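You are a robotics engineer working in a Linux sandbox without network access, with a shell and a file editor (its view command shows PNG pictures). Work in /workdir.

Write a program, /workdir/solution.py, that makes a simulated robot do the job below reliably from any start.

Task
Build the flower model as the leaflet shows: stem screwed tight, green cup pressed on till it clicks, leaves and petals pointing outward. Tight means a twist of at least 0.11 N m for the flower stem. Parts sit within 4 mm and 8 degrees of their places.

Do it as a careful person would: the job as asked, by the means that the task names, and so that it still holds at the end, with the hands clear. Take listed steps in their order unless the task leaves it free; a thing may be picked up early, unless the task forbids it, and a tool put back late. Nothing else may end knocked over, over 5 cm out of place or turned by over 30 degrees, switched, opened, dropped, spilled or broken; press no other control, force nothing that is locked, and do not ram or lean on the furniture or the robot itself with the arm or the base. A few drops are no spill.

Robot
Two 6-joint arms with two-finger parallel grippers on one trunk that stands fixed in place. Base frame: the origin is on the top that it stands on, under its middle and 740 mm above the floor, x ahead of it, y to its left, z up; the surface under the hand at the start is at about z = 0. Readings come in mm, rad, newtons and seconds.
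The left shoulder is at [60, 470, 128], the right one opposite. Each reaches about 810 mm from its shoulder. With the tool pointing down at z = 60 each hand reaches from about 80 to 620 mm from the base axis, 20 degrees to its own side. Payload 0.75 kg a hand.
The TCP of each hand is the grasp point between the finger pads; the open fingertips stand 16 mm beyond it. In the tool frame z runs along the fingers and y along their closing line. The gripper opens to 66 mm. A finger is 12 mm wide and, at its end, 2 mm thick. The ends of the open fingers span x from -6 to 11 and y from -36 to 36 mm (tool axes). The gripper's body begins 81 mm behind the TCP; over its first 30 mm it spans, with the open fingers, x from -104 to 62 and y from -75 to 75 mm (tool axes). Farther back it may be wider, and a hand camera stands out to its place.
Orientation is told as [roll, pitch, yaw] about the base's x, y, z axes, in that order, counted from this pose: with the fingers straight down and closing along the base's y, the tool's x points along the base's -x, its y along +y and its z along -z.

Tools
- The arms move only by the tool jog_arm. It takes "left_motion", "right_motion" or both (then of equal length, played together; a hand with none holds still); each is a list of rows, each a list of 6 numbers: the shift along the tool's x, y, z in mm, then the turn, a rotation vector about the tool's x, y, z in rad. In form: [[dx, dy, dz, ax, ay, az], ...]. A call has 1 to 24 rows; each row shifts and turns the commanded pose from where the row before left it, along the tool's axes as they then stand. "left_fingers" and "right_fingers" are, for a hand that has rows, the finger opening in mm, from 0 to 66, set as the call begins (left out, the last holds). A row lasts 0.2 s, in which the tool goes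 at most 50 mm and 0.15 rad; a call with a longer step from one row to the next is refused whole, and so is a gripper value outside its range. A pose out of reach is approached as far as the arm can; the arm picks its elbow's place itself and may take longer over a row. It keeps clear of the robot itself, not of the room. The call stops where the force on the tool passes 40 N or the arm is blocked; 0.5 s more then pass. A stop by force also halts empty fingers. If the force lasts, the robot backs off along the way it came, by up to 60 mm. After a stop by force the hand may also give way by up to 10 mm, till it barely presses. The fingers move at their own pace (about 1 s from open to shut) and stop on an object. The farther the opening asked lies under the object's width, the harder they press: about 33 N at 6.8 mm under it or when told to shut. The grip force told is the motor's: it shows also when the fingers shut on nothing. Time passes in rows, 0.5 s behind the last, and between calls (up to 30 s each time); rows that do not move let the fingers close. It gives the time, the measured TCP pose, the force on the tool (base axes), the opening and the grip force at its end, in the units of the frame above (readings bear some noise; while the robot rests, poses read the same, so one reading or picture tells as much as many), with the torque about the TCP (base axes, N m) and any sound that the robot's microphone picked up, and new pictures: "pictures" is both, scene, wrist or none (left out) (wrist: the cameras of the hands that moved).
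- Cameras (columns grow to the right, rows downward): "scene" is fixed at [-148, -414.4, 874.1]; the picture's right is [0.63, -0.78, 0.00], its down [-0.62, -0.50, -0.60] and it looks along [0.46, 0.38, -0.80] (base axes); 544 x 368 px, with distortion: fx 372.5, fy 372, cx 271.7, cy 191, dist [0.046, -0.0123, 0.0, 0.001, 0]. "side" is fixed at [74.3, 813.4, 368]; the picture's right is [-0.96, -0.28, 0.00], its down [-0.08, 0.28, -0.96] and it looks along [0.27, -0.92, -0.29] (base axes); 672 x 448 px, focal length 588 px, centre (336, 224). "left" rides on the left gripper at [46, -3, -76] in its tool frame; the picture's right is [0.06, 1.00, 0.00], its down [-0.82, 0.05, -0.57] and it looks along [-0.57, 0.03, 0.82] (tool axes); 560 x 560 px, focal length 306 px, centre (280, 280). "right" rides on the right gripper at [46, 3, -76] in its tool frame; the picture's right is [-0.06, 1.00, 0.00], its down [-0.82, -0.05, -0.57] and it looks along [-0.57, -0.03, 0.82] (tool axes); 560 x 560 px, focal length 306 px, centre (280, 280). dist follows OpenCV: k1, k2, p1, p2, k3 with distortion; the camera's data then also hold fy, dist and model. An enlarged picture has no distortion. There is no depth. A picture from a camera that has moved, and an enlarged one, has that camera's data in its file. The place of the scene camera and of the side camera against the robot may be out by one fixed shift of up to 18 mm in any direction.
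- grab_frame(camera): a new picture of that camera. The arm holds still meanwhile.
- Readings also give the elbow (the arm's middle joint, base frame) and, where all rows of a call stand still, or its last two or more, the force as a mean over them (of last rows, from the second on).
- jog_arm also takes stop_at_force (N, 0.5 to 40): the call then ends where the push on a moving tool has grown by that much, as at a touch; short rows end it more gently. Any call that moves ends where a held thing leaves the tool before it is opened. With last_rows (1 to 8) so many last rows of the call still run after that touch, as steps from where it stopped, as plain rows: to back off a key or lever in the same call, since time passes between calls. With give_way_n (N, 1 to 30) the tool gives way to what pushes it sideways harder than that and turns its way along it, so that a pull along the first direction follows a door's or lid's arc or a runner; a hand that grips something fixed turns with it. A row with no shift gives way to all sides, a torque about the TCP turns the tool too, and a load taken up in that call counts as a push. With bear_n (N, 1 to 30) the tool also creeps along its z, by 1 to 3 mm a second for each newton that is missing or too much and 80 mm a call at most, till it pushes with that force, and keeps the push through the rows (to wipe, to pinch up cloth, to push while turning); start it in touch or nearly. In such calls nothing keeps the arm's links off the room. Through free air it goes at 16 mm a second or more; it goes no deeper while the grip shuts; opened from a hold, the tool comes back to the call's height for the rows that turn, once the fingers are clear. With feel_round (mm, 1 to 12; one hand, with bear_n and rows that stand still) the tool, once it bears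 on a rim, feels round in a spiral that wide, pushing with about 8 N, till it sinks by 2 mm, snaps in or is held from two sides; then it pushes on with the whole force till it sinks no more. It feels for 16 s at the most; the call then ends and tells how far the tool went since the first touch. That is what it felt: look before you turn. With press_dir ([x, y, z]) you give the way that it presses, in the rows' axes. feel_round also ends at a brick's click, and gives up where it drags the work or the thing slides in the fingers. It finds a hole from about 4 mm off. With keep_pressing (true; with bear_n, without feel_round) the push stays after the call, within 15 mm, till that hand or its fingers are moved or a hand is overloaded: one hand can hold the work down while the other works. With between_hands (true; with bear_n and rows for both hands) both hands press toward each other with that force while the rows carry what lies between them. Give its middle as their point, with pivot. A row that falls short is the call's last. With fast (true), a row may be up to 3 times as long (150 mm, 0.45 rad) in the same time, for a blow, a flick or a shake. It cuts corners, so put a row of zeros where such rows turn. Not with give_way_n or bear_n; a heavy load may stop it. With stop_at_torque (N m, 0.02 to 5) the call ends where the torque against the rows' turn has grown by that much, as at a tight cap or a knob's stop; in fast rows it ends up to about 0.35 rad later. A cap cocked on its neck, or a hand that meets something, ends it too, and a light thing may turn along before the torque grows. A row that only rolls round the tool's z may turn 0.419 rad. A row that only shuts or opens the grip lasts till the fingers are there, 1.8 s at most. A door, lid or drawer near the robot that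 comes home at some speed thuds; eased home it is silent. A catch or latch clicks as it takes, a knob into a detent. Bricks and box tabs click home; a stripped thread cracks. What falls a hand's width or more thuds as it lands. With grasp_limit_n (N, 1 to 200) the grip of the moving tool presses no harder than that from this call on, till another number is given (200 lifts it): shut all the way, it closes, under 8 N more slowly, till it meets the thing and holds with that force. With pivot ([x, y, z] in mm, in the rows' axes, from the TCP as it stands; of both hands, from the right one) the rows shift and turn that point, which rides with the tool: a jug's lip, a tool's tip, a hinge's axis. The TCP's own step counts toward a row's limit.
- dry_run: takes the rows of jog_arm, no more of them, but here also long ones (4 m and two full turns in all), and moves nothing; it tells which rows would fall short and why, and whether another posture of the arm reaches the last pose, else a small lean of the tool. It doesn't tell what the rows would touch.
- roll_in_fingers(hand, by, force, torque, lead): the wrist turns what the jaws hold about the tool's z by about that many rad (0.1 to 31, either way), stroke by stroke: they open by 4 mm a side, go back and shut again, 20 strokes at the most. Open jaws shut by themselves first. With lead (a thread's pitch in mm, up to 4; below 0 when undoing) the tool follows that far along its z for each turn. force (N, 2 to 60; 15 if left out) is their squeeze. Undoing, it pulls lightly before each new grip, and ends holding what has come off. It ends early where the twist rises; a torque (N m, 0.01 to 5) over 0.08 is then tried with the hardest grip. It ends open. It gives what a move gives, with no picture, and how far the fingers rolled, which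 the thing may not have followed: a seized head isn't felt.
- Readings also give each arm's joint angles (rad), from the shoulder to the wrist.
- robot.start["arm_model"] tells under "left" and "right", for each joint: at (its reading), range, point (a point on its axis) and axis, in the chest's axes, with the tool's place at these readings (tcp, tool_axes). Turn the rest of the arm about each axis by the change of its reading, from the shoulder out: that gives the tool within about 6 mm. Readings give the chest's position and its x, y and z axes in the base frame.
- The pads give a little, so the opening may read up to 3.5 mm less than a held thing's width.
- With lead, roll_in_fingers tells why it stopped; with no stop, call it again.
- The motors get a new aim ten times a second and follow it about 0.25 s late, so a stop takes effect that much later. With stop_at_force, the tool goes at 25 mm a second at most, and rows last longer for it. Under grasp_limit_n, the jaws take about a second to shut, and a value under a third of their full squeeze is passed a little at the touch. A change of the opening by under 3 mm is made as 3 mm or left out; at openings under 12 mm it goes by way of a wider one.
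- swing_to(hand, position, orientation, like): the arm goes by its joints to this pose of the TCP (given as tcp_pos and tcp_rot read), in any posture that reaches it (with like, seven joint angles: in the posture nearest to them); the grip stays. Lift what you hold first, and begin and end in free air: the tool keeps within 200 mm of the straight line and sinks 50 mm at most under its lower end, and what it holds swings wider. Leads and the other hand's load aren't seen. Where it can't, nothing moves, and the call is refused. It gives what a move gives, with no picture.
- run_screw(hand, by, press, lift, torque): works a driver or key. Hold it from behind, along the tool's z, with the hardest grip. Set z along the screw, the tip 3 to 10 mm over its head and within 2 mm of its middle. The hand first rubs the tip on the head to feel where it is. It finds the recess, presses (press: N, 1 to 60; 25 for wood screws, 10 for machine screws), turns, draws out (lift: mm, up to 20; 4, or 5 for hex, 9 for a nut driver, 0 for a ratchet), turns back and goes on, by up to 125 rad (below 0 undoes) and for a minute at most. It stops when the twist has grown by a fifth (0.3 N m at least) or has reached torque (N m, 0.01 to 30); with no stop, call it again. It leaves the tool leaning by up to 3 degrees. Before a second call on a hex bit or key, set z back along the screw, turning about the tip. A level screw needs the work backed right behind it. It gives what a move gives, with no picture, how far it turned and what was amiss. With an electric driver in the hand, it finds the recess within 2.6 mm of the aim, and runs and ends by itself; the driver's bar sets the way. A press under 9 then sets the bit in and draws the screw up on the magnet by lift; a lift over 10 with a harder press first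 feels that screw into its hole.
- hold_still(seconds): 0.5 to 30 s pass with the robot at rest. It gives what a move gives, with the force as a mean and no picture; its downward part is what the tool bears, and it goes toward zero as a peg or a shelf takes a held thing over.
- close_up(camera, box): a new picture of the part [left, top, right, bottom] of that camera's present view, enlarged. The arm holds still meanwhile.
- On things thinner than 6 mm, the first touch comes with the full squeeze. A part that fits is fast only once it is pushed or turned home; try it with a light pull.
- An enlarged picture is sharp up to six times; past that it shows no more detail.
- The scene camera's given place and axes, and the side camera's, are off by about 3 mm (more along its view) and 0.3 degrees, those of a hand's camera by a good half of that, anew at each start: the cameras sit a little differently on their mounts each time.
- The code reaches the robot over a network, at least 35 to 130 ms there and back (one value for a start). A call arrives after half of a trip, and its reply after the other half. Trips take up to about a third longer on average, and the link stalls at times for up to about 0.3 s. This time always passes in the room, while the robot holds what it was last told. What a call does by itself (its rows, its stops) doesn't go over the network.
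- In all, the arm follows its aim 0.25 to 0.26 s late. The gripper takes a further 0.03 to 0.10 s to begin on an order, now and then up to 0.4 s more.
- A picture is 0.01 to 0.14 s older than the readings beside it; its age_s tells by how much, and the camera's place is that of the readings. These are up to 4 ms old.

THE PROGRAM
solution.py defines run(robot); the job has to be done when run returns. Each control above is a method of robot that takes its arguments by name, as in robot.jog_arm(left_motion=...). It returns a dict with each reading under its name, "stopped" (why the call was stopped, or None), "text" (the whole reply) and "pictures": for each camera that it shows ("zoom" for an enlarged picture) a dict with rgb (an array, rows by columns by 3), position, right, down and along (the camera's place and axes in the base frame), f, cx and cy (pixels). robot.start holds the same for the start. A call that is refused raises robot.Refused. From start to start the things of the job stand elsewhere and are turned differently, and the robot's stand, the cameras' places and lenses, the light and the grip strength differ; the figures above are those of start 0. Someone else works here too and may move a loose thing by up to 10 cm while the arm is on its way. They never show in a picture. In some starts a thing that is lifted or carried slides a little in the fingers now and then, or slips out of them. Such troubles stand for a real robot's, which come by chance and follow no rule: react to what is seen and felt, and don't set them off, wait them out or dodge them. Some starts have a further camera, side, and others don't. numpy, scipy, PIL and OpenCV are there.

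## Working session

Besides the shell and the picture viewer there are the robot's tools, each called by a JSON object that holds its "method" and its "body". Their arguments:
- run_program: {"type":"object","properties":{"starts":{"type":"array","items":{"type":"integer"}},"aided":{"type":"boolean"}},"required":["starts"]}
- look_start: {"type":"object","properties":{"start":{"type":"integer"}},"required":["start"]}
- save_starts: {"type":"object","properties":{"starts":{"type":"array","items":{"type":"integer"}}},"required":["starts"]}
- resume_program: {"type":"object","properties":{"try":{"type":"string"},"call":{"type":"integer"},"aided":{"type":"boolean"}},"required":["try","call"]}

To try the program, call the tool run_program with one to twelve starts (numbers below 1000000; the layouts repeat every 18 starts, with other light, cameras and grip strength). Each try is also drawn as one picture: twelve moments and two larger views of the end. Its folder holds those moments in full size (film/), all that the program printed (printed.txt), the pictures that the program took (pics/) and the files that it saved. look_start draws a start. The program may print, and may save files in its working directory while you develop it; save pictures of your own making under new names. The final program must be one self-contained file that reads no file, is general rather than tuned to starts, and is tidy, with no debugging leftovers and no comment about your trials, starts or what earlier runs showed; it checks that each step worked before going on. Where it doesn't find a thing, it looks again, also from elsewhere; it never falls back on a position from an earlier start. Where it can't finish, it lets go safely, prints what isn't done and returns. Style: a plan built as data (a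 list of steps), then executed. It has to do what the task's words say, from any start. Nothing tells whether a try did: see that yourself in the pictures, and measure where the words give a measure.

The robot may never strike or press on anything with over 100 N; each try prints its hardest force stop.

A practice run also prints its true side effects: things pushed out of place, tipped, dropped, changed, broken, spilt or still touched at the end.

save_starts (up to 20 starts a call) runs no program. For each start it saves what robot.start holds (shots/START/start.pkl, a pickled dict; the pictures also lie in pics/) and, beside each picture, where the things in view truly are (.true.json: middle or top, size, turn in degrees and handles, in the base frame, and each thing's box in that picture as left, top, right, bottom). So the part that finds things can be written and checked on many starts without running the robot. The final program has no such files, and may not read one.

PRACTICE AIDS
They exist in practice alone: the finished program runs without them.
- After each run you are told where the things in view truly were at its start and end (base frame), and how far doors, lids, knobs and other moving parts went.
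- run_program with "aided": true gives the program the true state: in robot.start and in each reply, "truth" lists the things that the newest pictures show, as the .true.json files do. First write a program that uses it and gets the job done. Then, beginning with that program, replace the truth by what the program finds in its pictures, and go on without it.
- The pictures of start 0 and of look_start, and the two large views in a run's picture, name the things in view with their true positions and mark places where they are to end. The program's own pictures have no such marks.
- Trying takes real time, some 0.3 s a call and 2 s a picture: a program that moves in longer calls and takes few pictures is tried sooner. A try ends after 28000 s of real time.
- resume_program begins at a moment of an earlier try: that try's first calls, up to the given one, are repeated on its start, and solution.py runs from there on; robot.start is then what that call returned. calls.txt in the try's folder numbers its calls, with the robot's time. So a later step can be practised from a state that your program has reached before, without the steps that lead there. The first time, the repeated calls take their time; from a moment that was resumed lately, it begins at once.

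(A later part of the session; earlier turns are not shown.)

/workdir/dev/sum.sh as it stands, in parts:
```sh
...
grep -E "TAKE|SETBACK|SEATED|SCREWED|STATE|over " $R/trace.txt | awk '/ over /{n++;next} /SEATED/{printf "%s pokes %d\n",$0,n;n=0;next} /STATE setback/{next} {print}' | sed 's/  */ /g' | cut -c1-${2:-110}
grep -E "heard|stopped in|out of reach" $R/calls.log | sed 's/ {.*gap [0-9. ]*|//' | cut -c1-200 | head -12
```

```bash
cd /workdir; cat src/h_choose* src/j_handle*
```

```text
# ----------------------------------------------------------------------------
# Choosing: which arm takes which part by which grip.
# ----------------------------------------------------------------------------
Handling = namedtuple("Handling", "cost arm thing grip tool opening")
APPROACH = 45.0


def takings(kind, T, grip):
    """Ways to bring open fingers to this grip on a part that lies at T."""
    for spin in kind.spins:
        tool = T @ spin @ grip.tool
        if tool[2, 2] < -0.3:
            for spare, cost in ((18, 0), (11, 0.8)):
                yield cost + tool[2, 1] ** 2, tool, -APPROACH * tool[:3, 2], grip.width + spare, spin


def seatings(kind, seat, grip):
    """Ways to seat a part that is held by this grip."""
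    return [(0, seat @ spin @ grip.tool, Z * (kind.depth + 12), grip.width + 8, spin) for spin in kind.spins]


def choose(table, things, grips, onward):
    """The best handling of one of these things, or None. onward(room, grip) is the cost of what follows."""
    best = Handling(math.inf, *[None] * 5)
    for arm in table.arms:
        near = [(thing, Room(table, arm, thing)) for thing in things if norm(thing.middle - arm.shoulder) < 800]
        room = Room(table, arm, *things[:len(things) == 1])
        for grip in sorted(grips, key=lambda each: each.cost):
            for thing, around in near:
                if grip.cost < best.cost:
                    cost, option = around.stance(takings(thing.kind, thing.pose, grip))
                    cost += grip.cost + sum(1 + 3 * (norm(gap_between(T, option[1])[3:]) < 8 * DEG)
                                            for T in thing.tries if option)
                    if cost < best.cost:
                        cost += onward(room, grip)
                    if cost < best.cost:
                        best = Handling(cost, arm, thing, grip, option[1], option[3])
    return best if best.arm else None


def free_places(room, kind):
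    """Poses in which a part could lie flat and clear of everything, in mixed order."""
    lying = turn(Y, kind.rests[0 if kind is CUP else 1][1] * DEG)
    lying = shift(-put(lying, kind.shape.middle) * [1, 1, 0] - Z * put(lying, kind.cloud)[:, 2].min()) @ lying
    for x, y, yaw in np.random.default_rng(0).uniform((60, -420, 0), (500, 420, 2 * math.pi), (8000, 3)):
        T = shift(x, y, 0) @ turn(Z, yaw) @ lying
        points = put(T, kind.cloud[::5])
        floor = room.table.floor(np.vstack([points + [8, 8, 0], points - [8, 8, 0]]))
        if not np.ptp(floor) and room.tree.query(points, distance_upper_bound=20)[0].min() > 18:
            yield shift(0, 0, np.max(floor)) @ T


def lay_bys(table, thing, seat):
    """Places that the thing can be taken to its seat from: (cost, pose), cheapest first."""
    kind, places = thing.kind, []
    rooms = [Room(table, arm, thing) for arm in table.arms]
    endings = sorted(((grip.cost + room.stance(seatings(kind, seat, grip), 0.12)[0], room, grip)
                      for room in rooms for grip in kind.grips), key=lambda ending: ending[0])
    for T in free_places(rooms[0], kind):
        best = math.inf
        for cost, room, grip in endings:
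            if cost < best and norm(T[:3, 3] - room.arm.shoulder) < 700:
                best = min(best, cost + room.stance(takings(kind, T, grip), 0.2)[0])
        if best < math.inf:
            places.append((best, T))
        if len(places) == (300 if kind.period else 40):
            break
    if kind in (LEAF, PETAL) and thing.pose[2, 2] < 0:
        places += [(cost + pitch / 10, on_tip(kind, T, pitch)) for cost, T in places for pitch in (74, 82, 90)]
    return sorted(places, key=lambda place: place[0])


def on_tip(kind, T, pitch):
    """A blade that lies at T, raised onto its tip. Let go there, it sinks back the right way up."""
    tip = max(kind.shape.points, key=lambda point: point[0])
    return shift(2 * Z) @ T @ shift(tip) @ turn(Y, (pitch - kind.rests[1][1]) * DEG) @ shift(-tip)


def layings(kind, places, grip, tries=()):
    """Ways to lay a part that is held by this grip at one of these places."""
    return [(cost + more + 3 * sum(norm(tool[:3, 3] - U[:3, 3]) < 80 for U in tries), tool, *rest)
            for cost, T in places for more, tool, *rest in takings(kind, T, grip) if more < 0.1]


def seats(kind):
    """The kind's seats, in the frame of the base or, for what goes on it, of the cup."""
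    return {STEM: [shift(0, 0, STEM_FOOT)], LEAF: LEAF_SEATS,
            CUP: [shift(0, 0, CUP_TOP) @ turn(Z, 36 * DEG)], PETAL: PETAL_SEATS,
            PISTIL: [shift(0, 0, BOSS)], STAMEN: STAMEN_SEATS}[kind]


def host_of(kind):
    return BASE if kind in (STEM, LEAF, CUP) else CUP


# ----------------------------------------------------------------------------
# Taking parts up and laying them down.
# ----------------------------------------------------------------------------
SLIDES = [(0, (0, 0)), (0, (0, 6)), (12, (0, 0)), (-12, (0, 0)), (0, (5, 3)), (0, (-5, 3)), (12, (0, 6)), (-12, (0, 6)),
          (25, (0, 3)), (-25, (0, 3)), (0, (0, 12)), (40, (0, 3)), (-40, (0, 3))]


def centred(kind, local):
    """How a part that lay so between the open fingers sits in them once they have shut."""
    pad = put(inv(local), TIPS - 5 * Z)
    axis = local[:3, 1] if kind.period == 360 else local[:3, 2]
    goal = Y * np.sign(axis[1]) if kind.period == 360 else axis * [1, 0, 1]
    pad = pad * [1, 0, 1] if kind.period == 360 else pad * Z
    at = put(local, pad)
    return shift(at * [1, 0, 1]) @ pose(swing(axis, goal)) @ shift(-at) @ local


def squashed(thing):
    """The shape of a held part: leaves and petals are soft, and narrow along the fingers' closing line."""
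    shape, across = thing.kind.shape, thing.local[1]
    if thing.kind not in (LEAF, PETAL):
        return shape
    points = shape.points - (1 - SOFT) * np.outer(shape.points @ across[:3] + across[3], across[:3])
    return Shape((points, shape.faces, shape.paint))


class Handler(Scout):
    def steer(self, arm, T, step=20.0, **options):
        """A straight move. Where something is in the way, the arm goes back."""
        start = arm.pose
        if not arm.move(T, step, **options):
            raise Setback(f"the {arm.side} arm was stopped: {arm.reply['stopped']}")
        if arm.reply[arm.side + "_ft_force"][2] > 18:
            arm.move(start, step)
            raise Setback(f"something is in the {arm.side} hand's way")

    def grip_of(self, arm):
        """The grip in which the arm has its part."""
        thing = self.table.held(arm)
        return Grip(inv(thing.local), thing.kind.grips[0].width, 0.0)

    def holds(self, arm):
        return self.grip_of(arm).width - 5.5 < arm.gap < self.grip_of(arm).width + 6

    def line_up(self, plan):
        """Bring the open fingers round the part, looking at it on the way."""
        arm, thing, tool, opening = plan.arm, plan.thing, plan.tool, plan.opening
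        self.go(arm, tool @ shift(0, 0, -APPROACH), opening)
        self.scan(arm)
        back = APPROACH
        for _ in range(6):
            if thing not in self.table.things or not self.sight(arm, thing, 6 if back == APPROACH else 3):
                self.lose(thing, thing.middle)
                raise Setback(f"the {thing.kind.name} is not where it was")
            options = list(takings(thing.kind, thing.pose, plan.grip))
            turned = [norm(gap_between(tool, option[1])[3:]) for option in options]
            _, option = Room(self.table, arm, thing).stance(
                [option for option, angle in zip(options, turned) if angle < min(turned) + 1e-6], 0.05, 0)
            if option is None:
                raise Setback(f"the {thing.kind.name} cannot be taken as planned")
            change = gap_between(tool @ shift(TIPS), option[1] @ shift(TIPS))
            tool, opening = option[1], option[3]
            if norm(change[:3]) > 12 or norm(change[3:]) > 12 * DEG:
                back = APPROACH
                self.go(arm, tool @ shift(0, 0, -back), opening)
            elif back == APPROACH:
                self.steer(arm, tool @ shift(0, 0, -back), fingers=opening)
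                back = 18.0
                self.steer(arm, tool @ shift(0, 0, -back), 10)
            else:
                arm.settle(tool @ shift(0, 0, -back), 1.2, 1)
                self.steer(arm, tool, 5)
                arm.settle(tool, 0.8, 2)
                if norm(gap_between(arm.pose, tool)[:3]) > 2 + 2 * len(thing.tries):
                    self.steer(arm, tool @ shift(0, 0, -APPROACH), 8)
                    raise Setback(f"the fingers do not get round the {thing.kind.name}")
                return
        raise Setback(f"the {thing.kind.name} is hard to make out")

    def take(self, plan):
        arm, thing = plan.arm, plan.thing
        thing.tries.append(plan.tool)
        self.line_up(plan)
        local = inv(arm.pose) @ thing.pose
        arm.fingers(0, grasp_limit_n=200)
        thing.host, thing.local = arm, centred(thing.kind, local)
        tr("TAKE", thing.kind.name, arm.side, "cost %.1f" % plan.cost, "lean %.0f" % (math.acos(-arm.pose[2, 2]) / DEG), "off", (gap_between(plan.grip.tool, inv(local)) * [1, 1, 1, 57, 57, 57]).round(1) if thing.kind.period == 360 else local[:3, 3].round(1), "gap", arm.gap)
        self.bearings.unmark(thing)
        for each in self.arms:
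            each.clicked = False
        if not self.holds(arm):
            self.let_go(arm, plan.opening, -APPROACH * arm.pose[:3, 2])
            raise Setback(f"the fingers missed the {thing.kind.name}")
        in_holder = thing.upright and thing.kind not in (STEM, CUP)
        self.steer(arm, shift(0, 0, 5 + in_holder * thing.kind.depth) @ arm.pose, 5)
        thing.tries.clear()
        self.examine(arm)

    def examine(self, arm):
        """See how the held part sits in the fingers. Tells whether it was clearly seen."""
        thing = self.table.held(arm)
        if not self.holds(arm):
            raise Setback(f"the {thing.kind.name} has slipped out")
        shape, T, pad = squashed(thing), thing.pose, shift(TIPS - 5 * Z)
        picture, pivot = arm.look(put(T, shape.points), 10), (inv(thing.local) @ pad)[:3, 3]
        best = fit([picture], shape, T, 1.5, belief(T, 0.25, 0.5 * DEG, arm.pose, pivot))
        for k in (0.75, 0.9, 1) if thing.kind in (PISTIL, STAMEN) else ():  # dev
            f = _fit([picture], Shape((shape.points - (1 - k) * np.outer(shape.points @ thing.local[1, :3] + thing.local[1, 3], thing.local[1, :3]), shape.faces, shape.paint)), T, 1.5, belief(T, 0.25, 0.5 * DEG, arm.pose, pivot))  # dev
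            tr("    k", k, "gap", arm.gap, round(f.score, 2), f.seen, (gap_between(T, f.pose) * [1, 1, 1, 57, 57, 57]).round(1))
        first, prior = best, belief(T, (2, 0.4, 2), np.array([1, 8, 1]) * DEG, arm.pose, pivot)
        merit = lambda found: (found.score - 0.4) * found.seen - norm(gap_between(T, found.pose)[3:]) / DEG / 2
        for angle, slide in SLIDES:
            if best.score > (0.82 if best is first else 0.92):
                break
            start = arm.pose @ pad @ shift(slide[0], 0, slide[1]) @ turn(Y, angle * DEG) @ inv(pad) @ thing.local
            found = fit([picture], shape, start, 4, prior)
            if found.score > first.score + 0.1 and merit(found) > merit(best):
                best = found
        moved_by = gap_between(T, best.pose)
        clear = best.seen >= 20 and best.score > (0.85 if norm(moved_by[3:]) > 6 * DEG else 0.65)
        tr("EXAMINED", round(first.score, 2), round(best.score, 2), best.seen, (moved_by * [1, 1, 1, 57, 57, 57]).round(1), clear)
        if clear:
            thing.pose = best.pose
        return clear

    def examine_at(self, arm, T):
        """Go to T with the held part and examine it: there, or else against another background."""
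        inward = unit((arm.shoulder - T[:3, 3]) * [1, 1, 0])
        self.go(arm, T)
        for offset in (0 * Z, 110 * inward + 40 * Z, 200 * inward + 60 * Z):
            if (not offset.any() or self.try_going(arm, shift(offset) @ T)) and self.examine(arm):
                break

    def let_go(self, arm, opening, way):
        thing = self.table.held(arm)
        if thing:
            thing.attach(None)
        arm.fingers(opening)
        self.steer(arm, shift(way) @ arm.pose, 8)

    def lose(self, thing, near):
        """The thing is not where it was thought to be: look for it."""
        if thing in self.table.things:
            self.forget(thing)
        self.search(thing.kind, near)

    def lay_down(self, arm, places):
        """Lay the held part at the best of these (cost, pose) places, and look where it has come to rest."""
        thing = self.table.held(arm)
        tries = list(thing.tries)
        for looked in (False, True):
            _, option = Room(self.table, arm).stance(layings(thing.kind, places, self.grip_of(arm), tries), 0.06)
            if option is None:
                raise Setback(f"there is no place to lay the {thing.kind.name}")
            _, tool, out, opening, _ = option
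            thing.tries.append(tool)
            self.go(arm, shift(0, 0, 24) @ tool)
            if not looked:
                self.examine(arm)
        self.steer(arm, shift(0, 0, 6) @ tool, 8)
        self.steer(arm, tool, 3)
        self.let_go(arm, opening, out)
        thing.tries.clear()
        if not self.sight(arm, thing, 8):
            self.lose(thing, thing.middle)

    def make_ready(self, kind, seat):
        """A plan to take up a part of this kind so that it can be seated. If need be, one is first laid down anew."""
        table = self.table
        for _ in range(4):
            if not table.loose(kind):
                self.search(kind)
            things = [thing for thing in table.loose(kind) if norm(thing.pose[:3, 3] - seat[:3, 3]) < 20]
            things = things or table.loose(kind)
            if not things:
                raise Setback(f"no {kind.name} is to be seen")
            direct = choose(table, things, kind.grips, lambda room, grip: room.stance(seatings(kind, seat, grip))[0])
            if direct and direct.cost < 5:
                return direct
            places = lay_bys(table, things[0], seat)
            relay = choose(table, things, kind.all_grips, lambda room, grip: room.stance(layings(kind, places, grip))[0])
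            if direct and (not relay or direct.cost < relay.cost + 2):
                return direct
            if not relay:
                break
            self.take(relay)
            self.lay_down(relay.arm, places)
        raise Setback(f"no {kind.name} can be taken to its seat")
```

```bash
cd /workdir; cat src/k_build* src/l_plan*
```

```text
# ----------------------------------------------------------------------------
# Building.
# ----------------------------------------------------------------------------
FEELING = (1.2, 1.2, 2.4, 3.6)  # the rings on which a hole is felt for
SNUG, TIGHT = 0.11, 0.2  # N m as read, of which about 0.05 is the wrist's friction


class Builder(Handler):
    def look_round(self):
        if not self.table.one(BASE):
            self.get_bearings()
        self.survey()

    def doubt(self, arm, T, host, point):
        """How uncertain a point of the host would be after a look from T."""
        lens = arm.robot.start["pictures"][arm.side]
        held = self.table.held(arm)
        picture = Picture(lens, T @ arm.mount)
        screens = [(finger_shape(arm.gap), T), *self.table.shapes(host, held)]
        screens += [(held.kind.shape, T @ held.local)] if held else []
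        line = outline(picture, host.kind.bare, host.pose, joined([picture.triangles(*s) for s in screens]), 80)
        if line is None or len(line.uv) < 25:
            return math.inf
        J = edge_rows(picture, host.pose, line.points, line.normals)[1]
        H = belief(host.pose, (6, 6, 2), np.array([1, 1, 5]) * DEG) + J.T @ J * 0.1
        A = np.c_[np.eye(3), np.cross(np.eye(3), point).T]
        return math.sqrt(np.trace(A @ np.linalg.solve(H, A.T)))

    def sight_host(self, arm, host):
        self.bearings.loosen(host, (2, 2, 0.3), (2, 2, 2) if host.kind is CUP else (0.15, 0.15, 1.5))
        return self.sight(arm, host)

    def view_host(self, arm, host, point, tool):
        """Look at the host from near this pose, past the fingers and what they hold."""
        room, views = Room(self.table, arm), []
        ahead, aside = unit(np.cross(tool[:3, 1], -Z)), tool[:3, 1]
        offsets = [x * ahead + y * aside + z * Z for x in (0, -45, -90, -140, 50) for z in (0, 30, 70, 120)
                   for y in (0, 55, -55, 100, -100, 150, -150, 200, -200)]
        for offset in sorted(offsets, key=norm):
            q, cost = arm.solve(shift(offset) @ tool), norm(offset) / 120
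            if len(views) >= 2 and cost > min(view[0] for view in views):
                break
            if arm.room(q) > 0.03 and room.whole(q, arm.gap) > (14 if offset.any() else 3):
                cost += self.doubt(arm, shift(offset) @ tool, host, point)
                views += [(cost, offset)] if cost < math.inf else []
        for cost, offset in sorted(views, key=lambda view: view[0])[:2]:
            tr("view", round(cost, 2), offset.round())
            self.go(arm, shift(offset) @ tool)
            if self.sight_host(arm, host):
                return
        self.find_again(host)
        raise Setback(f"the {host.kind.name} is not where it was")

    def next_seat(self, kind):
        """The free seat that is farthest from the parts."""
        host, taken = self.table.one(host_of(kind)), [thing.seat for thing in self.table.seated(kind)]
        shoulder = self.arms[kind is not PETAL].shoulder
        return host, max((k for k in range(kind.count) if k not in taken),
                         key=lambda k: norm((host.pose @ seats(kind)[k])[:3, 3] - shoulder))

    def seating(self, arm, kind, seat, grip):
        """The tool's pose over the seat, and the part's turn on it."""
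        _, option = Room(self.table, arm).stance(seatings(kind, seat, grip), 0.04, -1)
        if option is None:
            raise Setback(f"the {kind.name} sits wrongly in the fingers")
        return shift(option[2]) @ option[1], option[4]

    def fit_parts(self, kind, count):
        while len(self.table.seated(kind)) < count:
            self.fit_part(kind)

    def fit_part(self, kind):
        """Take a part, unless a hand has one already, and seat it."""
        host, number = self.next_seat(kind)
        seat = seats(kind)[number]
        over = lambda arm, grip: self.seating(arm, kind, host.pose @ seat, grip)
        for arm in self.arms:
            thing = self.table.held(arm)
            if thing and (len(thing.tries) > 1 or thing.kind is not kind or not Room(self.table, arm).stance(
                    seatings(kind, host.pose @ seat, self.grip_of(arm)), 0.04, -1)[1]):
                self.lay_down(arm, lay_bys(self.table, thing, host.pose @ seat))
        arm, seen = next(filter(self.table.held, self.arms), None), False
        if arm is None:
            plan = self.make_ready(kind, host.pose @ seat)
            arm, seen = plan.arm, kind is CUP
            if seen:  # once it is in the hand, the cup hides the base
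                self.view_host(arm, host, seat[:3, 3], over(arm, plan.grip)[0])
            self.take(plan)
        thing = self.table.held(arm)
        if not seen:
            self.view_host(arm, host, seat[:3, 3], over(arm, self.grip_of(arm))[0])
        self.examine_at(arm, over(arm, self.grip_of(arm))[0])
        tool, spin = over(arm, self.grip_of(arm))
        self.go(arm, tool)
        thing.tries.append(tool)
        self.insert(arm, host, seat @ spin)
        self.release(arm, host, number, seat @ spin)

    def insert(self, arm, host, seat):
        """Bring the held part's tip to its hole, feel it in under a light push, and push the part home."""
        thing = self.table.held(arm)
        kind, depth, tip = thing.kind, thing.kind.depth, Z * thing.kind.shape.points[:, 2].min()
        tool = lambda xy, z: host.pose @ seat @ shift(*xy, z) @ inv(thing.local)
        place = lambda: put(inv(host.pose @ seat) @ thing.pose, tip) - tip

        def push(point, steps, goal):
            """Push toward each (place, force) in turn till the part is down to this height. Tells whether it is."""
            pushes = arm.bear(point, [(tool(xy, place()[2]), force) for xy, force in steps])
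            return place()[2] < goal or any(place()[2] < goal for _ in pushes)

        for radius in FEELING:
            middle = np.zeros(2)
            for z in (9, 6, 3):
                self.steer(arm, tool(middle, depth + z), 3)
            tr("over", radius, place().round(1))
            if place()[2] > depth + 0.7 and not arm.move(tool(middle, depth - 2), 2, free=False):
                raise Setback(f"the {kind.name} met something: {arm.reply['stopped']}")
            tr("   lower", place().round(1), arm.reply[arm.side + "_ft_force"], arm.gap)
            ring = [radius * np.array([math.cos(a), math.sin(a)]) for a in np.arange(0, 6.2, 0.9 / radius)]
            steps = [(middle, force) for force in (1, 2, 3, 3, *(6, 9, 12, 14) * (kind is CUP))] + [(xy, 3) for xy in ring]
            if push(put(thing.local, tip), steps, depth - (4.5 if kind is CUP else 3.5)):
                break
            arm.move(arm.pose, free=False)
            self.steer(arm, tool(middle, depth + 12), 4)
            self.examine(arm)
            if kind is not CUP:
                self.sight_host(arm, host)
        else:
            raise Setback(f"the {kind.name} does not find its hole")
        xy = place()[:2]
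        push(TIPS - 5 * Z, [(xy, force) for force in (3, 3, 3, 4, 5, 6, 7)], 5 if kind in (STEM, CUP) else 1.5)
        arm.move(arm.pose, free=False)

    def release(self, arm, host, number, seat):
        """Let go of a part that is in its seat, and see that it stays there."""
        thing, room = self.table.held(arm), Room(self.table, arm)
        kind, width = thing.kind, thing.kind.grips[0].width
        opening = next((width + spare for spare in (18, 13) if min(
            room.hand(shift(0, 0, z) @ arm.pose, width + spare) for z in (8, 20, 35)) > 5), width + 8)
        self.let_go(arm, opening, Z * 35)
        thing.host, thing.local, thing.seat, thing.tries = host, seat, number, []
        self.check_seat(arm, thing)

    def sits(self, thing, T):
        """Whether a part that is seen at T is in its seat, or at least on its way in."""
        kind = thing.kind
        miss = gap_between(nearest_turn(kind, thing.host.pose @ seats(kind)[thing.seat], T), T)
        tr("SEATED", kind.name, (miss * [1, 1, 1, 57, 57, 57]).round(1))
        return (norm(miss[:2]) < (5 if kind is CUP else 3.5) and norm(miss[3:5]) < 7.5 * DEG
                and miss[2] < (10 if kind in (STEM, CUP) and not thing.fast else 3)
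                and (not kind.period or abs(miss[5]) < 5 * DEG))

    def check_seat(self, arm, thing):
        """Look at a seated part, if need be from other sides. One that is seen to be out counts as loose again."""
        seen, gone = None, False
        for look in (None, *CLOSE_LOOKS[:3]):
            if look and not (self.try_going(arm, gaze(arm, thing.middle, 250, *look)) and self.sight_host(arm, thing.host)):
                continue
            picture = arm.look(put(thing.pose, thing.kind.shape.points), 10)
            found = self.spot(arm, thing, 3, picture)
            if found and self.sits(thing, found.pose):
                thing.pose = thing.pose if thing.kind is STEM else found.pose
                return
            seen, gone = found or seen, gone or self.in_sight(picture, thing)
        if seen or gone:
            thing.attach(None)
            thing.seat, thing.fast = None, False
            if seen:
                thing.pose = seen.pose
            else:
                self.lose(thing, thing.middle)
            raise Setback(f"the {thing.kind.name} is not in its seat")

    def screw(self):
        """Turn the stem stroke by stroke in a light grip, which slips once it is down; then tighten it twice."""
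        self.fit_parts(STEM, 1)
        base, stem = self.table.one(BASE), self.table.one(STEM)
        arm = min(self.arms, key=lambda each: norm(each.shoulder - base.middle))
        at = lambda roll, z=85: tool_pose(base.pose[:3, 3] + z * Z, heading(base.middle - arm.shoulder) - roll)

        def twist_to(roll, readings=1):
            """Turn, pressing down so that the base does not turn along. Gives the twist."""
            q = arm.solve(at(roll, (arm.pose[2, 3] - base.pose[2, 3] - 1).clip(70, 85)))
            if not arm.follow([q] * 3, push=arm.bend(-Z * 7, np.zeros(3))):
                raise Setback(f"the turn was stopped: {arm.reply['stopped']}")
            tr("   twist", round(roll, 2), arm.reply[arm.side + "_moment"][2], arm.reply[arm.side + "_grasp_force"], arm.reply[arm.side + "_ft_force"][2], round(arm.pose[2, 3] - base.pose[2, 3], 1))
            return arm.twist(readings)

        def tighten(roll):
            """Turn on by small steps in the full grip. Tells whether the twist grew to tight."""
            arm.jog([[0] * 6] * 2, 0, grasp_limit_n=200)
            most = 0.0
            for step in range(1, 17):
                most = max(most, twist_to(roll + 0.022 * step, 3))
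                tr("   most", round(most, 3))
                if most >= TIGHT or step >= 3 and most < SNUG:
                    break
            return most >= TIGHT

        self.go(arm, at(-2.2, 150), 34)
        self.view_host(arm, base, 85 * Z, at(-2.2, 150))
        self.go(arm, at(-2.2, 150))
        self.steer(arm, at(-2.2), 10)
        tight = 0
        try:
            for _ in range(14):
                arm.follow([arm.solve(at(-2.2))])
                arm.settle(at(-2.2), 0.7)
                arm.fingers(0, grasp_limit_n=15)
                rolls = (roll for roll in np.linspace(-2.2, 2.0, 6)[1:] if twist_to(roll) > SNUG)
                roll = -2.2 if tight else next(rolls, None)
                tight = tight + 1 if roll is not None and tighten(roll) else 0
                if tight == 2:
                    break
                arm.move(arm.pose, free=False)
                arm.fingers(34)
        finally:
            arm.move(arm.pose, free=False)
            arm.fingers(34)
            self.steer(arm, shift(0, 0, 65) @ arm.pose, 12)
        self.bearings.loosen(base, (1, 1, 0.1), (0.1, 0.1, 10))
        self.view_host(arm, base, 85 * Z, at(-2.2, 150))
        found = self.spot(arm, stem, 3)
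        tr("SCREWED", tight, found and show(inv(base.pose) @ found.pose))
        if tight < 2 or found and (inv(base.pose) @ found.pose)[2, 3] > 3:
            raise Setback("the stem is not tight")
        stem.fast = True

    def press(self):
        """Press the cup home with the fingertips on its boss, steering them so that it does not cock."""
        self.fit_parts(CUP, 1)
        base, cup, edge = self.table.one(BASE), self.table.one(CUP), TIPS + 4 * X

        def stance(arm):
            top, outward = put(cup.pose, Z * BOSS), heading(cup.middle - arm.shoulder)
            return Room(self.table, arm, cup).stance(
                ((lean / 15) ** 2, tool_pose(top, outward, lean * DEG) @ shift(-edge), Z * 30, 13) for lean in range(4, 45, 3))

        arm = min(self.arms, key=lambda each: stance(each)[0])
        for _ in range(2):
            if stance(arm)[1] is None:
                raise Setback("the cup is out of reach")
            tool = stance(arm)[1][1]
            self.go(arm, shift(0, 0, 30) @ tool, 13)
            if not self.sight(arm, cup, 4):
                self.check_seat(arm, cup)
        for z in (20, 8, 4):
            self.steer(arm, shift(0, 0, z) @ tool, 4)
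        arm.move(shift(0, 0, -2) @ tool, 2, free=False)
        over_stem = shift((put(cup.pose, Z * (2 - CUP_FOOT)) - put(tool, edge)) * [1, 1, 0]) @ tool
        clicked = lambda: any(each.clicked for each in self.arms)
        for _ in arm.bear(edge, [(over_stem, force) for force in range(3, 46, 3)]):
            if clicked():
                break
        arm.move(arm.pose, free=False)
        self.steer(arm, shift(0, 0, 30) @ tool, 8)
        if not clicked():
            cup.tries.append(tool)
            home = self.sight(arm, cup, 5) and (inv(base.pose) @ cup.pose)[2, 3] < CUP_TOP + 2.5
            if len(cup.tries) < 3 or not home:
                raise Setback("the cup has not clicked")
        cup.pose, cup.fast = nearest_turn(CUP, base.pose @ seats(CUP)[0], cup.pose), True
        self.sight(arm, cup, 5)
        self.bearings.unmark(base)
        self.bearings.mark(cup, (1.5, 1.5, 1), (1, 1, 1))

    def recover(self, setbacks):
        """Take stock after a setback."""
        stopped = any(arm.reply.get("stopped") for arm in self.arms)
        for arm in self.arms:
            thing = self.table.held(arm)
            if thing and not self.holds(arm):
                arm.fingers(34)
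                self.lose(thing, thing.middle)
                stopped = False
        if stopped or setbacks % 3 == 0:
            self.look_again()

    def inspect(self):
        """Look at every part once more. What has come out is put back."""
        for kinds in ((LEAF,), (PETAL, PISTIL, STAMEN)):
            for kind in kinds:
                self.fit_parts(kind, kind.count)
            host = self.table.one(host_of(kinds[0]))
            arm = min(self.arms, key=lambda each: norm(each.shoulder - host.middle))
            looks = [(0, 50), (0, 35)] if host.kind is BASE else CLOSE_LOOKS
            if any(self.try_going(arm, gaze(arm, host.pose[:3, 3], 280, *look)) and self.sight_host(arm, host)
                   for look in looks):
                for thing in self.table.seated(*kinds):
                    self.check_seat(arm, thing)

    def withdraw(self):
        """Lay down what the hands hold, and take them clear."""
        for arm in self.arms:
            thing = self.table.held(arm)
            if thing and self.holds(arm):
                places = [(0, T) for T, _ in zip(free_places(Room(self.table, arm), thing.kind), range(200))]
                self.lay_down(arm, places)
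            self.go(arm, view_pose(arm, HOME), 66)


# ----------------------------------------------------------------------------
# The plan, in the leaflet's order.
# ----------------------------------------------------------------------------
Step = namedtuple("Step", "name action arguments", defaults=[()])
PLAN = [
    Step("find the base and the parts", Builder.look_round),
    Step("stand the stem on the base", Builder.fit_parts, (STEM, 1)),
    Step("screw the stem tight", Builder.screw),
    *(Step(f"put in leaf {k}", Builder.fit_parts, (LEAF, k)) for k in (1, 2)),
    Step("set the cup on the stem", Builder.fit_parts, (CUP, 1)),
    Step("press the cup till it clicks", Builder.press),
    *(Step(f"put in petal {k}", Builder.fit_parts, (PETAL, k)) for k in range(1, 6)),
    Step("put in the pistil", Builder.fit_parts, (PISTIL, 1)),
    *(Step(f"put in stamen {k}", Builder.fit_parts, (STAMEN, k)) for k in range(1, 6)),
    Step("check the flower", Builder.inspect),
]
ATTEMPTS = 8


def carry_out(builder, step):
    """Tells whether the step could be done."""
    for setbacks in range(ATTEMPTS):
        try:
            if setbacks:
                builder.recover(setbacks)
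            step.action(builder, *step.arguments)
            dump(builder, step.name)
            return True
        except (Setback, builder.arms[0].robot.Refused) as trouble:
            print(f"{step.name}: {trouble}")
            tr("SETBACK", trouble)
            dump(builder, "setback")
    return False


def run(robot):
    builder = Builder(robot)
    undone = list(PLAN)
    while undone and carry_out(builder, undone[0]):
        undone.pop(0)
    if not carry_out(builder, Step("take the hands clear", Builder.withdraw)):
        undone.append(Step("take the hands clear", None))
    print("Not done: " + "; ".join(step.name for step in undone) if undone else "The flower is built.")
```

```bash
cd /workdir; cat src/f_find* src/i_survey*; cat dev/env.py
```

```text
# ----------------------------------------------------------------------------
# Finding things: blobs of a paint are matched with silhouettes, and the best matches are fitted.
# ----------------------------------------------------------------------------
def resting_poses(kind, floor):
    """Poses over the origin, each with a flag that tells whether the thing stands upright in it."""
    for roll, pitch, height in kind.rests:
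        upright = roll == 0 and pitch < 10
        period = kind.period if upright else 360
        for yaw in np.arange(0, period or 1, 15 if period != 72 else 9):
            T = turn(Z, yaw * DEG) @ turn(Y, pitch * DEG) @ turn(X, roll * DEG)
            yield shift(0, 0, floor + height - put(T, kind.shape.points)[:, 2].min()) @ T, upright


def matches(picture, evidence, centre, area, kind, floor):
    """Poses in which the kind's patch would explain the blob at centre, with a score for each."""
    depth = put(inv(picture.eye), picture.on_level(centre, floor + 25))[2]
    zoom = min(30 / kind.patch.radius, 1.5) * depth / picture.f
    side, border = 80, 25
    corner = centre - (side / 2 + border) / zoom
    crop = cv2.warpAffine(evidence, np.c_[np.eye(2) * zoom, (0.5 - corner) * zoom - 0.5], (side + 2 * border,) * 2,
                          borderValue=0.5)
    found = []
    for T, upright in resting_poses(kind, floor):
        middle = put(T, kind.patch.middle)
        start = picture.on_level(centre, middle[2])
        inside = filled((picture.triangles(kind.patch, shift(start - middle) @ T)[0] - centre) * zoom + side / 2,
                        (side, side))
        if not 0.3 < area * zoom ** 2 / (inside.sum() + 1) < 15:
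            continue
        ring = grown(inside, 4) & ~grown(inside, 1)
        template = (inside / max(inside.sum(), 1) - 0.6 * ring / max(ring.sum(), 1)).astype(np.float32)
        _, score, _, place = cv2.minMaxLoc(cv2.matchTemplate(crop, template, cv2.TM_CCORR))
        spot = picture.on_level(centre + (np.array(place) - border) / zoom, middle[2])
        found.append((score + 0.03 * upright, kind, shift(spot - middle) @ T, upright))
    return found


def identify(picture, candidates, others, sure):
    """The best fit among these matches, as a kind and a fit."""
    best, tried = None, []
    candidates = sorted(candidates, key=lambda match: -match[0])
    for score, kind, T, upright in candidates:
        if score < max(0.42, candidates[0][0] - 0.22) or len(tried) == 14 or best and best[1].score > 0.85:
            break
        if any(kind is other and norm(gap_between(T, U)[3:]) < 20 * DEG for other, U in tried):
            continue
        tried.append((kind, T))
        tilt = math.hypot(0.03 if upright else 0.25, 0 if sure else 0.05)
        prior = belief(T, (12, 12, 5 if sure else 15), (tilt, tilt, 0.3), np.eye(4), kind.patch.middle)
        found = fit([picture], kind.bare if upright and kind is not PISTIL else kind.shape, T, 7, prior, others, 100)
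        if found.seen >= 25 and (best is None or found.score > best[1].score):
            best = kind, found
    return best if best and best[1].score > 0.5 else None


def discover(picture, kinds, known, floors, sure=True):
    """Things of these kinds in the picture, apart from the known (shape, pose) pairs.
    floors gives the heights at which a thing at a pixel may lie. sure: the camera's place is well known."""
    known, found = list(known), []
    for paint in dict.fromkeys(kind.paint for kind in kinds):
        painted, given_up = picture.mask(paint), np.zeros(picture.rgb.shape[:2], bool)
        painted = ~grown(~grown(painted, picture.f / 300), picture.f / 300)
        fresh = True
        while fresh:
            fresh = False
            hidden = grown(picture.cover(picture.screens + known), picture.f / 100)
            evidence = np.where(hidden, 0.5, painted).astype(np.float32)
            count, labels, stats, centres = cv2.connectedComponentsWithStats((painted & ~hidden & ~given_up).astype(np.uint8))
            for k in 1 + np.argsort(-stats[1:, cv2.CC_STAT_AREA]):
                area, centre = stats[k, cv2.CC_STAT_AREA], centres[k] + 0.5
                place = picture.on_level(centre, 30)
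                far = put(inv(picture.eye), place)[2]
                if not (-120 < place[0] < 680 and abs(place[1]) < 680 and norm(place - picture.eye[:3, 3]) < 640
                        and area * (far / picture.f) ** 2 > 60):
                    continue
                attempts = (identify(picture, [match for kind in kinds if kind.paint == paint
                                               for match in matches(picture, evidence, centre, area, kind, floor)],
                                     known, sure) for floor in floors(centre))
                best = max(filter(None, attempts), key=lambda attempt: attempt[1].score, default=None)
                if best:
                    found.append(best)
                    known.append((best[0].shape, best[1].pose))
                    fresh = len(found) < 20
                    break
                given_up |= labels == k
    return found


# ----------------------------------------------------------------------------
# Looking round: where the arms truly are, and where the things are.
# ----------------------------------------------------------------------------
VIEWS = (HOME, (-65, 330, 320, -90, 10), (-55, 340, 320, 0, 5), (-25, 330, 330, 70, 0), (-85, 280, 330, 100, -10))
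FURTHER_VIEWS = ((-60, 400, 250, 0, 10), (-20, 380, 250, 0, 5), (-45, 300, 260, 160, -15), (-100, 330, 280, -60, 0),
                 (20, 330, 280, 90, 0), (-75, 420, 260, -90, 0), (-35, 420, 260, 90, 0))
CLOSE_LOOKS = ((0, 15), (90, 0), (-90, 0), (160, -20), (0, -5))
PARTS = (STEM, LEAF, CUP, PETAL, PISTIL, STAMEN)


def gaze(arm, point, distance, way, lean):
    """A pose from which the hand's camera sees the point just over the fingers."""
    outward = unit((point - arm.shoulder) * [1, 1, 0])
    T = tool_pose([0, 0, 0], heading(outward) + way * DEG, lean * DEG)
    eye = T @ arm.mount
    T[:3, 3] = point - eye[:3, :3] @ unit([0, -0.42, 1]) * distance - eye[:3, 3]
    return next((U for back in range(0, 90, 10) for U in [shift(-outward * back) @ T]
                 if arm.room(arm.solve(U)) > 0.05), None)


def nearest_turn(kind, T, like):
    """The pose that looks the same as T and is turned most like the other."""
    return max((T @ spin for spin in kind.spins), key=lambda U: np.sum(U[:3, :3] * like[:3, :3]))


class Scout:
    def __init__(self, robot):
        self.arms = [Arm(robot, side) for side in ("left", "right")]
        self.table, self.bearings = Table(self.arms), Bearings(self.arms)

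    def go(self, arm, T, fingers=None):
        """Take the arm to T through free air, with the other arm at home."""
        for each, goal, gap in [(other, view_pose(other, HOME), None) for other in self.arms
                                if other is not arm] + [(arm, T, fingers)]:
            if each is not arm and norm(each.pose[:3, 3] - goal[:3, 3]) < 60:
                continue
            q = each.solve(goal)
            if each.room(q) < -0.05:
                raise Setback("a place is out of reach")
            path = Room(self.table, each).route(np.clip(q, LOWEST, HIGHEST), max(each.gap, gap or 0))
            if not each.follow(path, gap, pace=0.38 if self.table.held(each) else 1):
                raise Setback(f"the {each.side} arm was stopped: {each.reply['stopped']}")

    def try_going(self, arm, T):
        try:
            if T is not None:
                self.go(arm, T)
            return T is not None
        except Setback:
            return False

    def spot(self, arm, thing, slack=5.0, picture=None):
        """Fit a thing, which may be out by slack mm, in an enlarged picture. Gives the fit, or None."""
        kind, T = thing.kind, thing.pose
        level = kind is BASE or thing.upright
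        shape = kind.bare if level and (kind is not PISTIL or thing.seat is not None) else kind.shape
        picture = picture or arm.look(put(T, shape.points), 7 + slack)
        stem = [stem for stem in self.table.seated(STEM) if kind is BASE and stem.fast]
        shape = STALK if stem else shape
        others, tilt = self.table.shapes(thing, *stem), (0.15 * slack + (1.5 if level else 8)) * DEG
        prior = belief(T, (slack + 2, slack + 2, slack), (tilt, tilt, 8 * DEG), np.eye(4), shape.middle)
        best = fit([picture], shape, T, slack, prior, others)
        starts = [shift(rot(Z * angle * DEG) @ X * 1.5 * slack) @ T for angle in range(0, 360, 60)]
        starts += [T @ turn(Z, angle * DEG) for angle in (8, -8, 18, -18, 30, -30) if kind.period]
        for start in starts:
            if best.score > 0.65:
                break
            best = max(best, fit([picture], shape, start, slack, prior, others), key=lambda found: found.score)
        return best if best.score > 0.5 and best.seen >= 25 else None

    def sight(self, arm, thing, slack=5.0, picture=None):
        """Look at a thing and note where it is. The base and the cup also show how the arm's readings err."""
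        found = self.spot(arm, thing, slack, picture)
        if found and thing in self.bearings.marks:
            if np.linalg.inv(found.information)[5, 5] > DEG ** 2:
                return False
            self.bearings.sight(arm, thing, found)
        elif found:
            thing.pose = found.pose
        return found is not None

    def landmarks(self, arm, picture):
        """Look for the base and the cup while the arm's readings are still rough."""
        for kind, found in discover(picture, [BASE, CUP], [], lambda pixel: [TRAY_TOP], False):
            if found.score < 0.6 or found.pose[2, 2] < 0.97:
                continue
            thing, seen = self.table.one(kind), Thing(kind, found.pose)
            found = self.spot(arm, seen, 8)
            if not found:
                continue
            if thing is None:
                height = TRAY_TOP + (BASE_THICK if kind is BASE else CUP_FOOT)
                thing = Thing(kind, shift(*found.pose[:2, 3], height) @ turn(Z, heading(found.pose[:3, 0])))
                self.table.things.append(thing)
                self.bearings.mark(thing, (40, 40, 0.3), (0.15, 0.15, 6))
            self.bearings.sight(arm, thing, found._replace(pose=nearest_turn(kind, found.pose, thing.pose)))
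            return

    def get_bearings(self):
        """Learn the cameras' and the arms' errors from the base and the cup, seen from several sides."""
        for arm in self.arms:
            arm.follow([arm.solve(view_pose(arm, HOME))], 66)
        for arm in self.arms:
            for k, view in enumerate(VIEWS[1:] + FURTHER_VIEWS):
                if k >= 2 and self.table.one(BASE) and arm.errors.any():
                    break
                self.go(arm, view_pose(arm, view))
                data = arm.robot.grab_frame(camera=arm.side)["pictures"][arm.side]
                if k == 0:
                    arm.learn_camera(data)
                self.landmarks(arm, arm.picture(data))
            for thing in list(self.bearings.marks):
                for way, lean in CLOSE_LOOKS[:5 if thing.kind is BASE else 3]:
                    if (norm(thing.middle - arm.shoulder) < (700 if thing.kind is BASE else 620)
                            and self.try_going(arm, gaze(arm, thing.pose[:3, 3], 270, way, lean))):
                        self.sight(arm, thing, 12)
        if not self.table.one(BASE):
            raise Setback("the base is nowhere to be seen")

    def scan(self, arm):
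        """Take a wide picture: forget the loose things that have gone, and add those that are new."""
        picture, table, known = arm.look(), self.table, []
        for thing in table.all(BASE, *PARTS):
            shape, T = thing.kind.shape, thing.pose
            if thing.host is not arm and picture.inside(picture.pixels(thing.middle), -60):
                found = fit([picture], thing.kind.bare, T, 7, belief(T, 6, 2 * DEG, about=shape.middle),
                            table.shapes(thing), 60)
                if found.score > 0.45:
                    T = found.pose
                elif (thing in table.loose(*PARTS) and found.score < 0.25 and self.in_sight(picture, thing)
                      and not self.sight(arm, thing, 8)):
                    self.forget(thing)
                    continue
            known.append((shape, T))
        for kind, found in discover(picture, self.missing(), known, lambda pixel: table.floors(picture, pixel)):
            thing = Thing(kind, found.pose)
            twin = any(norm(other.middle - thing.middle) < 18 for other in table.all(kind))
            if kind in self.missing() and not twin:
                found = self.spot(arm, thing)
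                if found and found.score > 0.62:
                    thing.pose = found.pose
                    table.things.append(thing)
        return picture

    def in_sight(self, picture, thing):
        """Whether the picture would show most of the thing."""
        whole = outline(picture, thing.kind.bare, thing.pose, None, 60)
        screen = joined([picture.triangles(*item) for item in picture.screens + self.table.shapes(thing)])
        shown = outline(picture, thing.kind.bare, thing.pose, screen, 60)
        return bool(shown and picture.inside(picture.pixels(thing.middle), 30) and len(shown.uv) > 0.6 * len(whole.uv)
                    and norm(thing.middle - picture.eye[:3, 3]) < 480)

    def forget(self, thing):
        self.table.things.remove(thing)
        self.bearings.unmark(thing)

    def missing(self):
        return [kind for kind in PARTS if len(self.table.all(kind)) < kind.count]

    def find_furniture(self, kind, pictures, starts):
        best = None
        for T in starts:
            prior = belief(T, (60, 60, 0.5), np.array([0.1, 0.1, 5]) * DEG)
            found = fit(pictures, kind.shape, T, 30, prior, self.table.shapes(), 120, finest=4)
            if best is None or found.score > best.score:
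                best = found
            if best.score > 0.6:
                break
        if best.score > 0.25:
            self.table.things.append(Thing(kind, best.pose))

    def survey(self):
        pictures = []
        for arm in self.arms[::-1]:
            for view in VIEWS[1:] + VIEWS[:1]:
                if self.try_going(arm, view_pose(arm, view)):
                    pictures.append(self.scan(arm))
        x, y, _ = self.table.one(BASE).middle
        self.find_furniture(TRAY, pictures, [shift(x + dx, y + dy, TRAY_TOP) for dy in (60, 20, 100, -20, -60)
                                             for dx in (30, 75, -15)])
        x = (self.table.one(TRAY) or self.table.one(BASE)).middle[0]
        self.find_furniture(BOARD, pictures, [shift(x + dx, dy, 0) for dx in (200, 245)
                                              for dy in (0, 50, -50, 100, -100, 150, -150)])

    def look_again(self):
        for arm in self.arms:
            for view in VIEWS[1:]:
                if self.try_going(arm, view_pose(arm, view)):
                    self.scan(arm)

    def find_again(self, thing):
        """The base, or the cup on it, is not where it was: look round for it."""
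        kind, last, base = thing.kind, thing.pose, self.table.one(BASE)
        floor, stand = last[2, 3] + kind.shape.points[:, 2].min(), base.pose
        level = lambda T: shift(*T[:2, 3], 0) @ turn(Z, heading(T[:3, 0]))
        for way, lean in CLOSE_LOOKS:
            for arm in sorted(self.arms, key=lambda each: self.table.held(each) is not None):
                if not self.try_going(arm, gaze(arm, last[:3, 3], 340, way, lean)):
                    continue
                for _, found in discover(arm.look(), [kind], [], lambda pixel: [floor]):
                    base.pose = level(nearest_turn(kind, found.pose, last)) @ inv(level(last)) @ stand
                    self.bearings.loosen(thing, (10, 10, 0.3), (0.15, 0.15, 5))
                    if self.sight(arm, thing, 8):
                        return
                    base.pose = stand

    def search(self, kind, near=None):
        """Look for a loose part of this kind: round a place first, then everywhere."""
        looks = []
        if near is not None:
            arm = min(self.arms, key=lambda each: norm(each.shoulder - near))
            looks += [(arm, gaze(arm, near * [1, 1, 0], 330, way, lean)) for way, lean in CLOSE_LOOKS[:4]]
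        side = near if near is not None else Y * (1 if kind is PETAL else -1)
        looks += [(arm, view_pose(arm, view)) for views in (VIEWS, FURTHER_VIEWS)
                  for arm in sorted(self.arms, key=lambda each: norm(each.shoulder - side)) for view in views]
        for arm, T in looks:
            if kind not in self.missing():
                break
            if self.try_going(arm, T):
                self.scan(arm)
"""development harness: loads src, wraps the robot with a log, saves overlays"""
import sys,glob,pickle,os,time,json
for _f in sorted(glob.glob('/workdir/src/[a-z]_*.py')): exec(compile(open(_f).read(),_f,'exec'))
np.set_printoptions(precision=2,suppress=True,linewidth=170)
class Logged:
    def __init__(s,robot,start=None):
        s.r=robot;s.start=start or robot.start;s.n=0;s.h='left';s.Refused=robot.Refused;s.f=open('calls.log','w')
    def __getattr__(s,name):
        def f(**kw):
            r=getattr(s.r,name)(**kw);s.n+=1
            short={k:(len(v) if 'motion' in k else v) for k,v in kw.items()}
            extra=[l for l in r['text'].split('\n') if not l.startswith(('left_','right_','chest','time','left joints','right joints'))]
            h='left' if 'left_motion' in kw or kw.get('hand')=='left' else 'right' if 'right_motion' in kw or 'hand' in kw else s.h;s.h=h
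            s.f.write(f"{s.n} t={r.get('time')} {name} {short} "+(f"pos {r[h+'_tcp_pos']} F {r[h+'_ft_force']} M {r[h+'_moment']} gap {r[h+'_finger_gap']} {r[h+'_grasp_force']}" if h+'_tcp_pos' in r else '')+(f" | {' | '.join(extra)}" if name not in('close_up','grab_frame') else '')+'\n');s.f.flush()
            return r
        return f
def overlay(p,items,name=None,scale=1):
    im=cv2.resize(np.clip(p.rgb,0,255).astype(np.uint8)[...,::-1].copy(),None,fx=scale,fy=scale,interpolation=cv2.INTER_CUBIC)
    for it in items:
        sh,T=it[:2]
        scr=joined([p.triangles(*o) for o in p.screens]) if p.screens else None
        l=outline(p,sh,T,scr,150)
        if l is None: continue
        for u in l.uv: cv2.circle(im,tuple(((u*scale-0.5)*16).astype(int)),10,it[2] if len(it)>2 else (255,255,0),-1,cv2.LINE_AA,4)
    if name: cv2.imwrite(name,im)
    return im
def show(T): return f'{T[:3,3].round(1)} {(rotvec(T)/DEG).round(1)}'
```

```bash
cd /workdir; for r in 058_start1 058_start7 058_start10 058_start17; do echo == $r; cat runs/$r/printed.txt | head -12; grep -E "stopped in|out of reach|blocked|meet" runs/$r/calls.log | sed 's/ {.*gap [0-9. ]*|//' | cut -c1-260 | head -8; done
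```

```text
== 058_start1
put in stamen 4: the stamen is not in its seat
put in stamen 5: the right arm was stopped: stopped in row 14 (right hand): the arm was blocked; the commanded pose is now the measured one
The flower is built.
739 t=942.5 jog_arm the right upper arm leant on something, up to 25 N | stops so far: 1 | stopped in row 14 (right hand): the arm was blocked; the commanded pose is now the measured one
== 058_start7
put in the pistil: the right arm was stopped: stopped in row 9 (right hand): the arm was blocked; the commanded pose is now the measured one
The flower is built.
656 t=832.1 jog_arm the right forearm leant on something, up to 18 N | stops so far: 1 | stopped in row 9 (right hand): the arm was blocked; the commanded pose is now the measured one
== 058_start10
screw the stem tight: a place is out of reach
screw the stem tight: a place is out of reach
screw the stem tight: a place is out of reach
screw the stem tight: a place is out of reach
Not done: screw the stem tight; put in leaf 1; put in leaf 2; set the cup on the stem; press the cup till it clicks; put in petal 1; put in petal 2; put in petal 3; put in petal 4; put in petal 5; put in the pistil; put in stamen 1; put in stamen 2; put in stamen 3; put in stamen 4; put in stamen 5; check the flower
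== 058_start17
put in petal 5: the fingers do not get round the petal
put in petal 5: the fingers do not get round the petal
put in petal 5: the fingers do not get round the petal
put in petal 5: the fingers do not get round the petal
Not done: put in petal 5; put in the pistil; put in stamen 1; put in stamen 2; put in stamen 3; put in stamen 4; put in stamen 5; check the flower
507 t=708.8 jog_arm left hand out of reach, approached as far as the arm can: row 2 (row 2: the arm would meet the robot's body; short by 4.0 mm and 0.0 rad)
508 t=709.6 jog_arm left hand out of reach, approached as far as the arm can: row 1 (row 1: the arm would meet the robot's body; short by 10.0 mm and 0.0 rad)
509 t=710.4 jog_arm left hand out of reach, approached as far as the arm can: row 1 (row 1: the arm would meet the robot's body; short by 9.0 mm and 0.0 rad)
518 t=718.3 jog_arm left hand out of reach, approached as far as the arm can: row 2 (row 2: the arm would meet the robot's body; short by 5.0 mm and 0.0 rad)
519 t=719.1 jog_arm left hand out of reach, approached as far as the arm can: row 1 (row 1: the arm would meet the robot's body; short by 9.0 mm and 0.0 rad)
520 t=719.9 jog_arm left hand out of reach, approached as far as the arm can: row 1 (row 1: the arm would meet the robot's body; short by 10.0 mm and 0.0 rad)
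529 t=727.9 jog_arm left hand out of reach, approached as far as the arm can: row 2 (row 2: the arm would meet the robot's body; short by 4.0 mm and 0.0 rad)
530 t=728.6 jog_arm left hand out of reach, approached as far as the arm can: row 1 (row 1: the arm would meet the robot's body; short by 10.0 mm and 0.0 rad)
```

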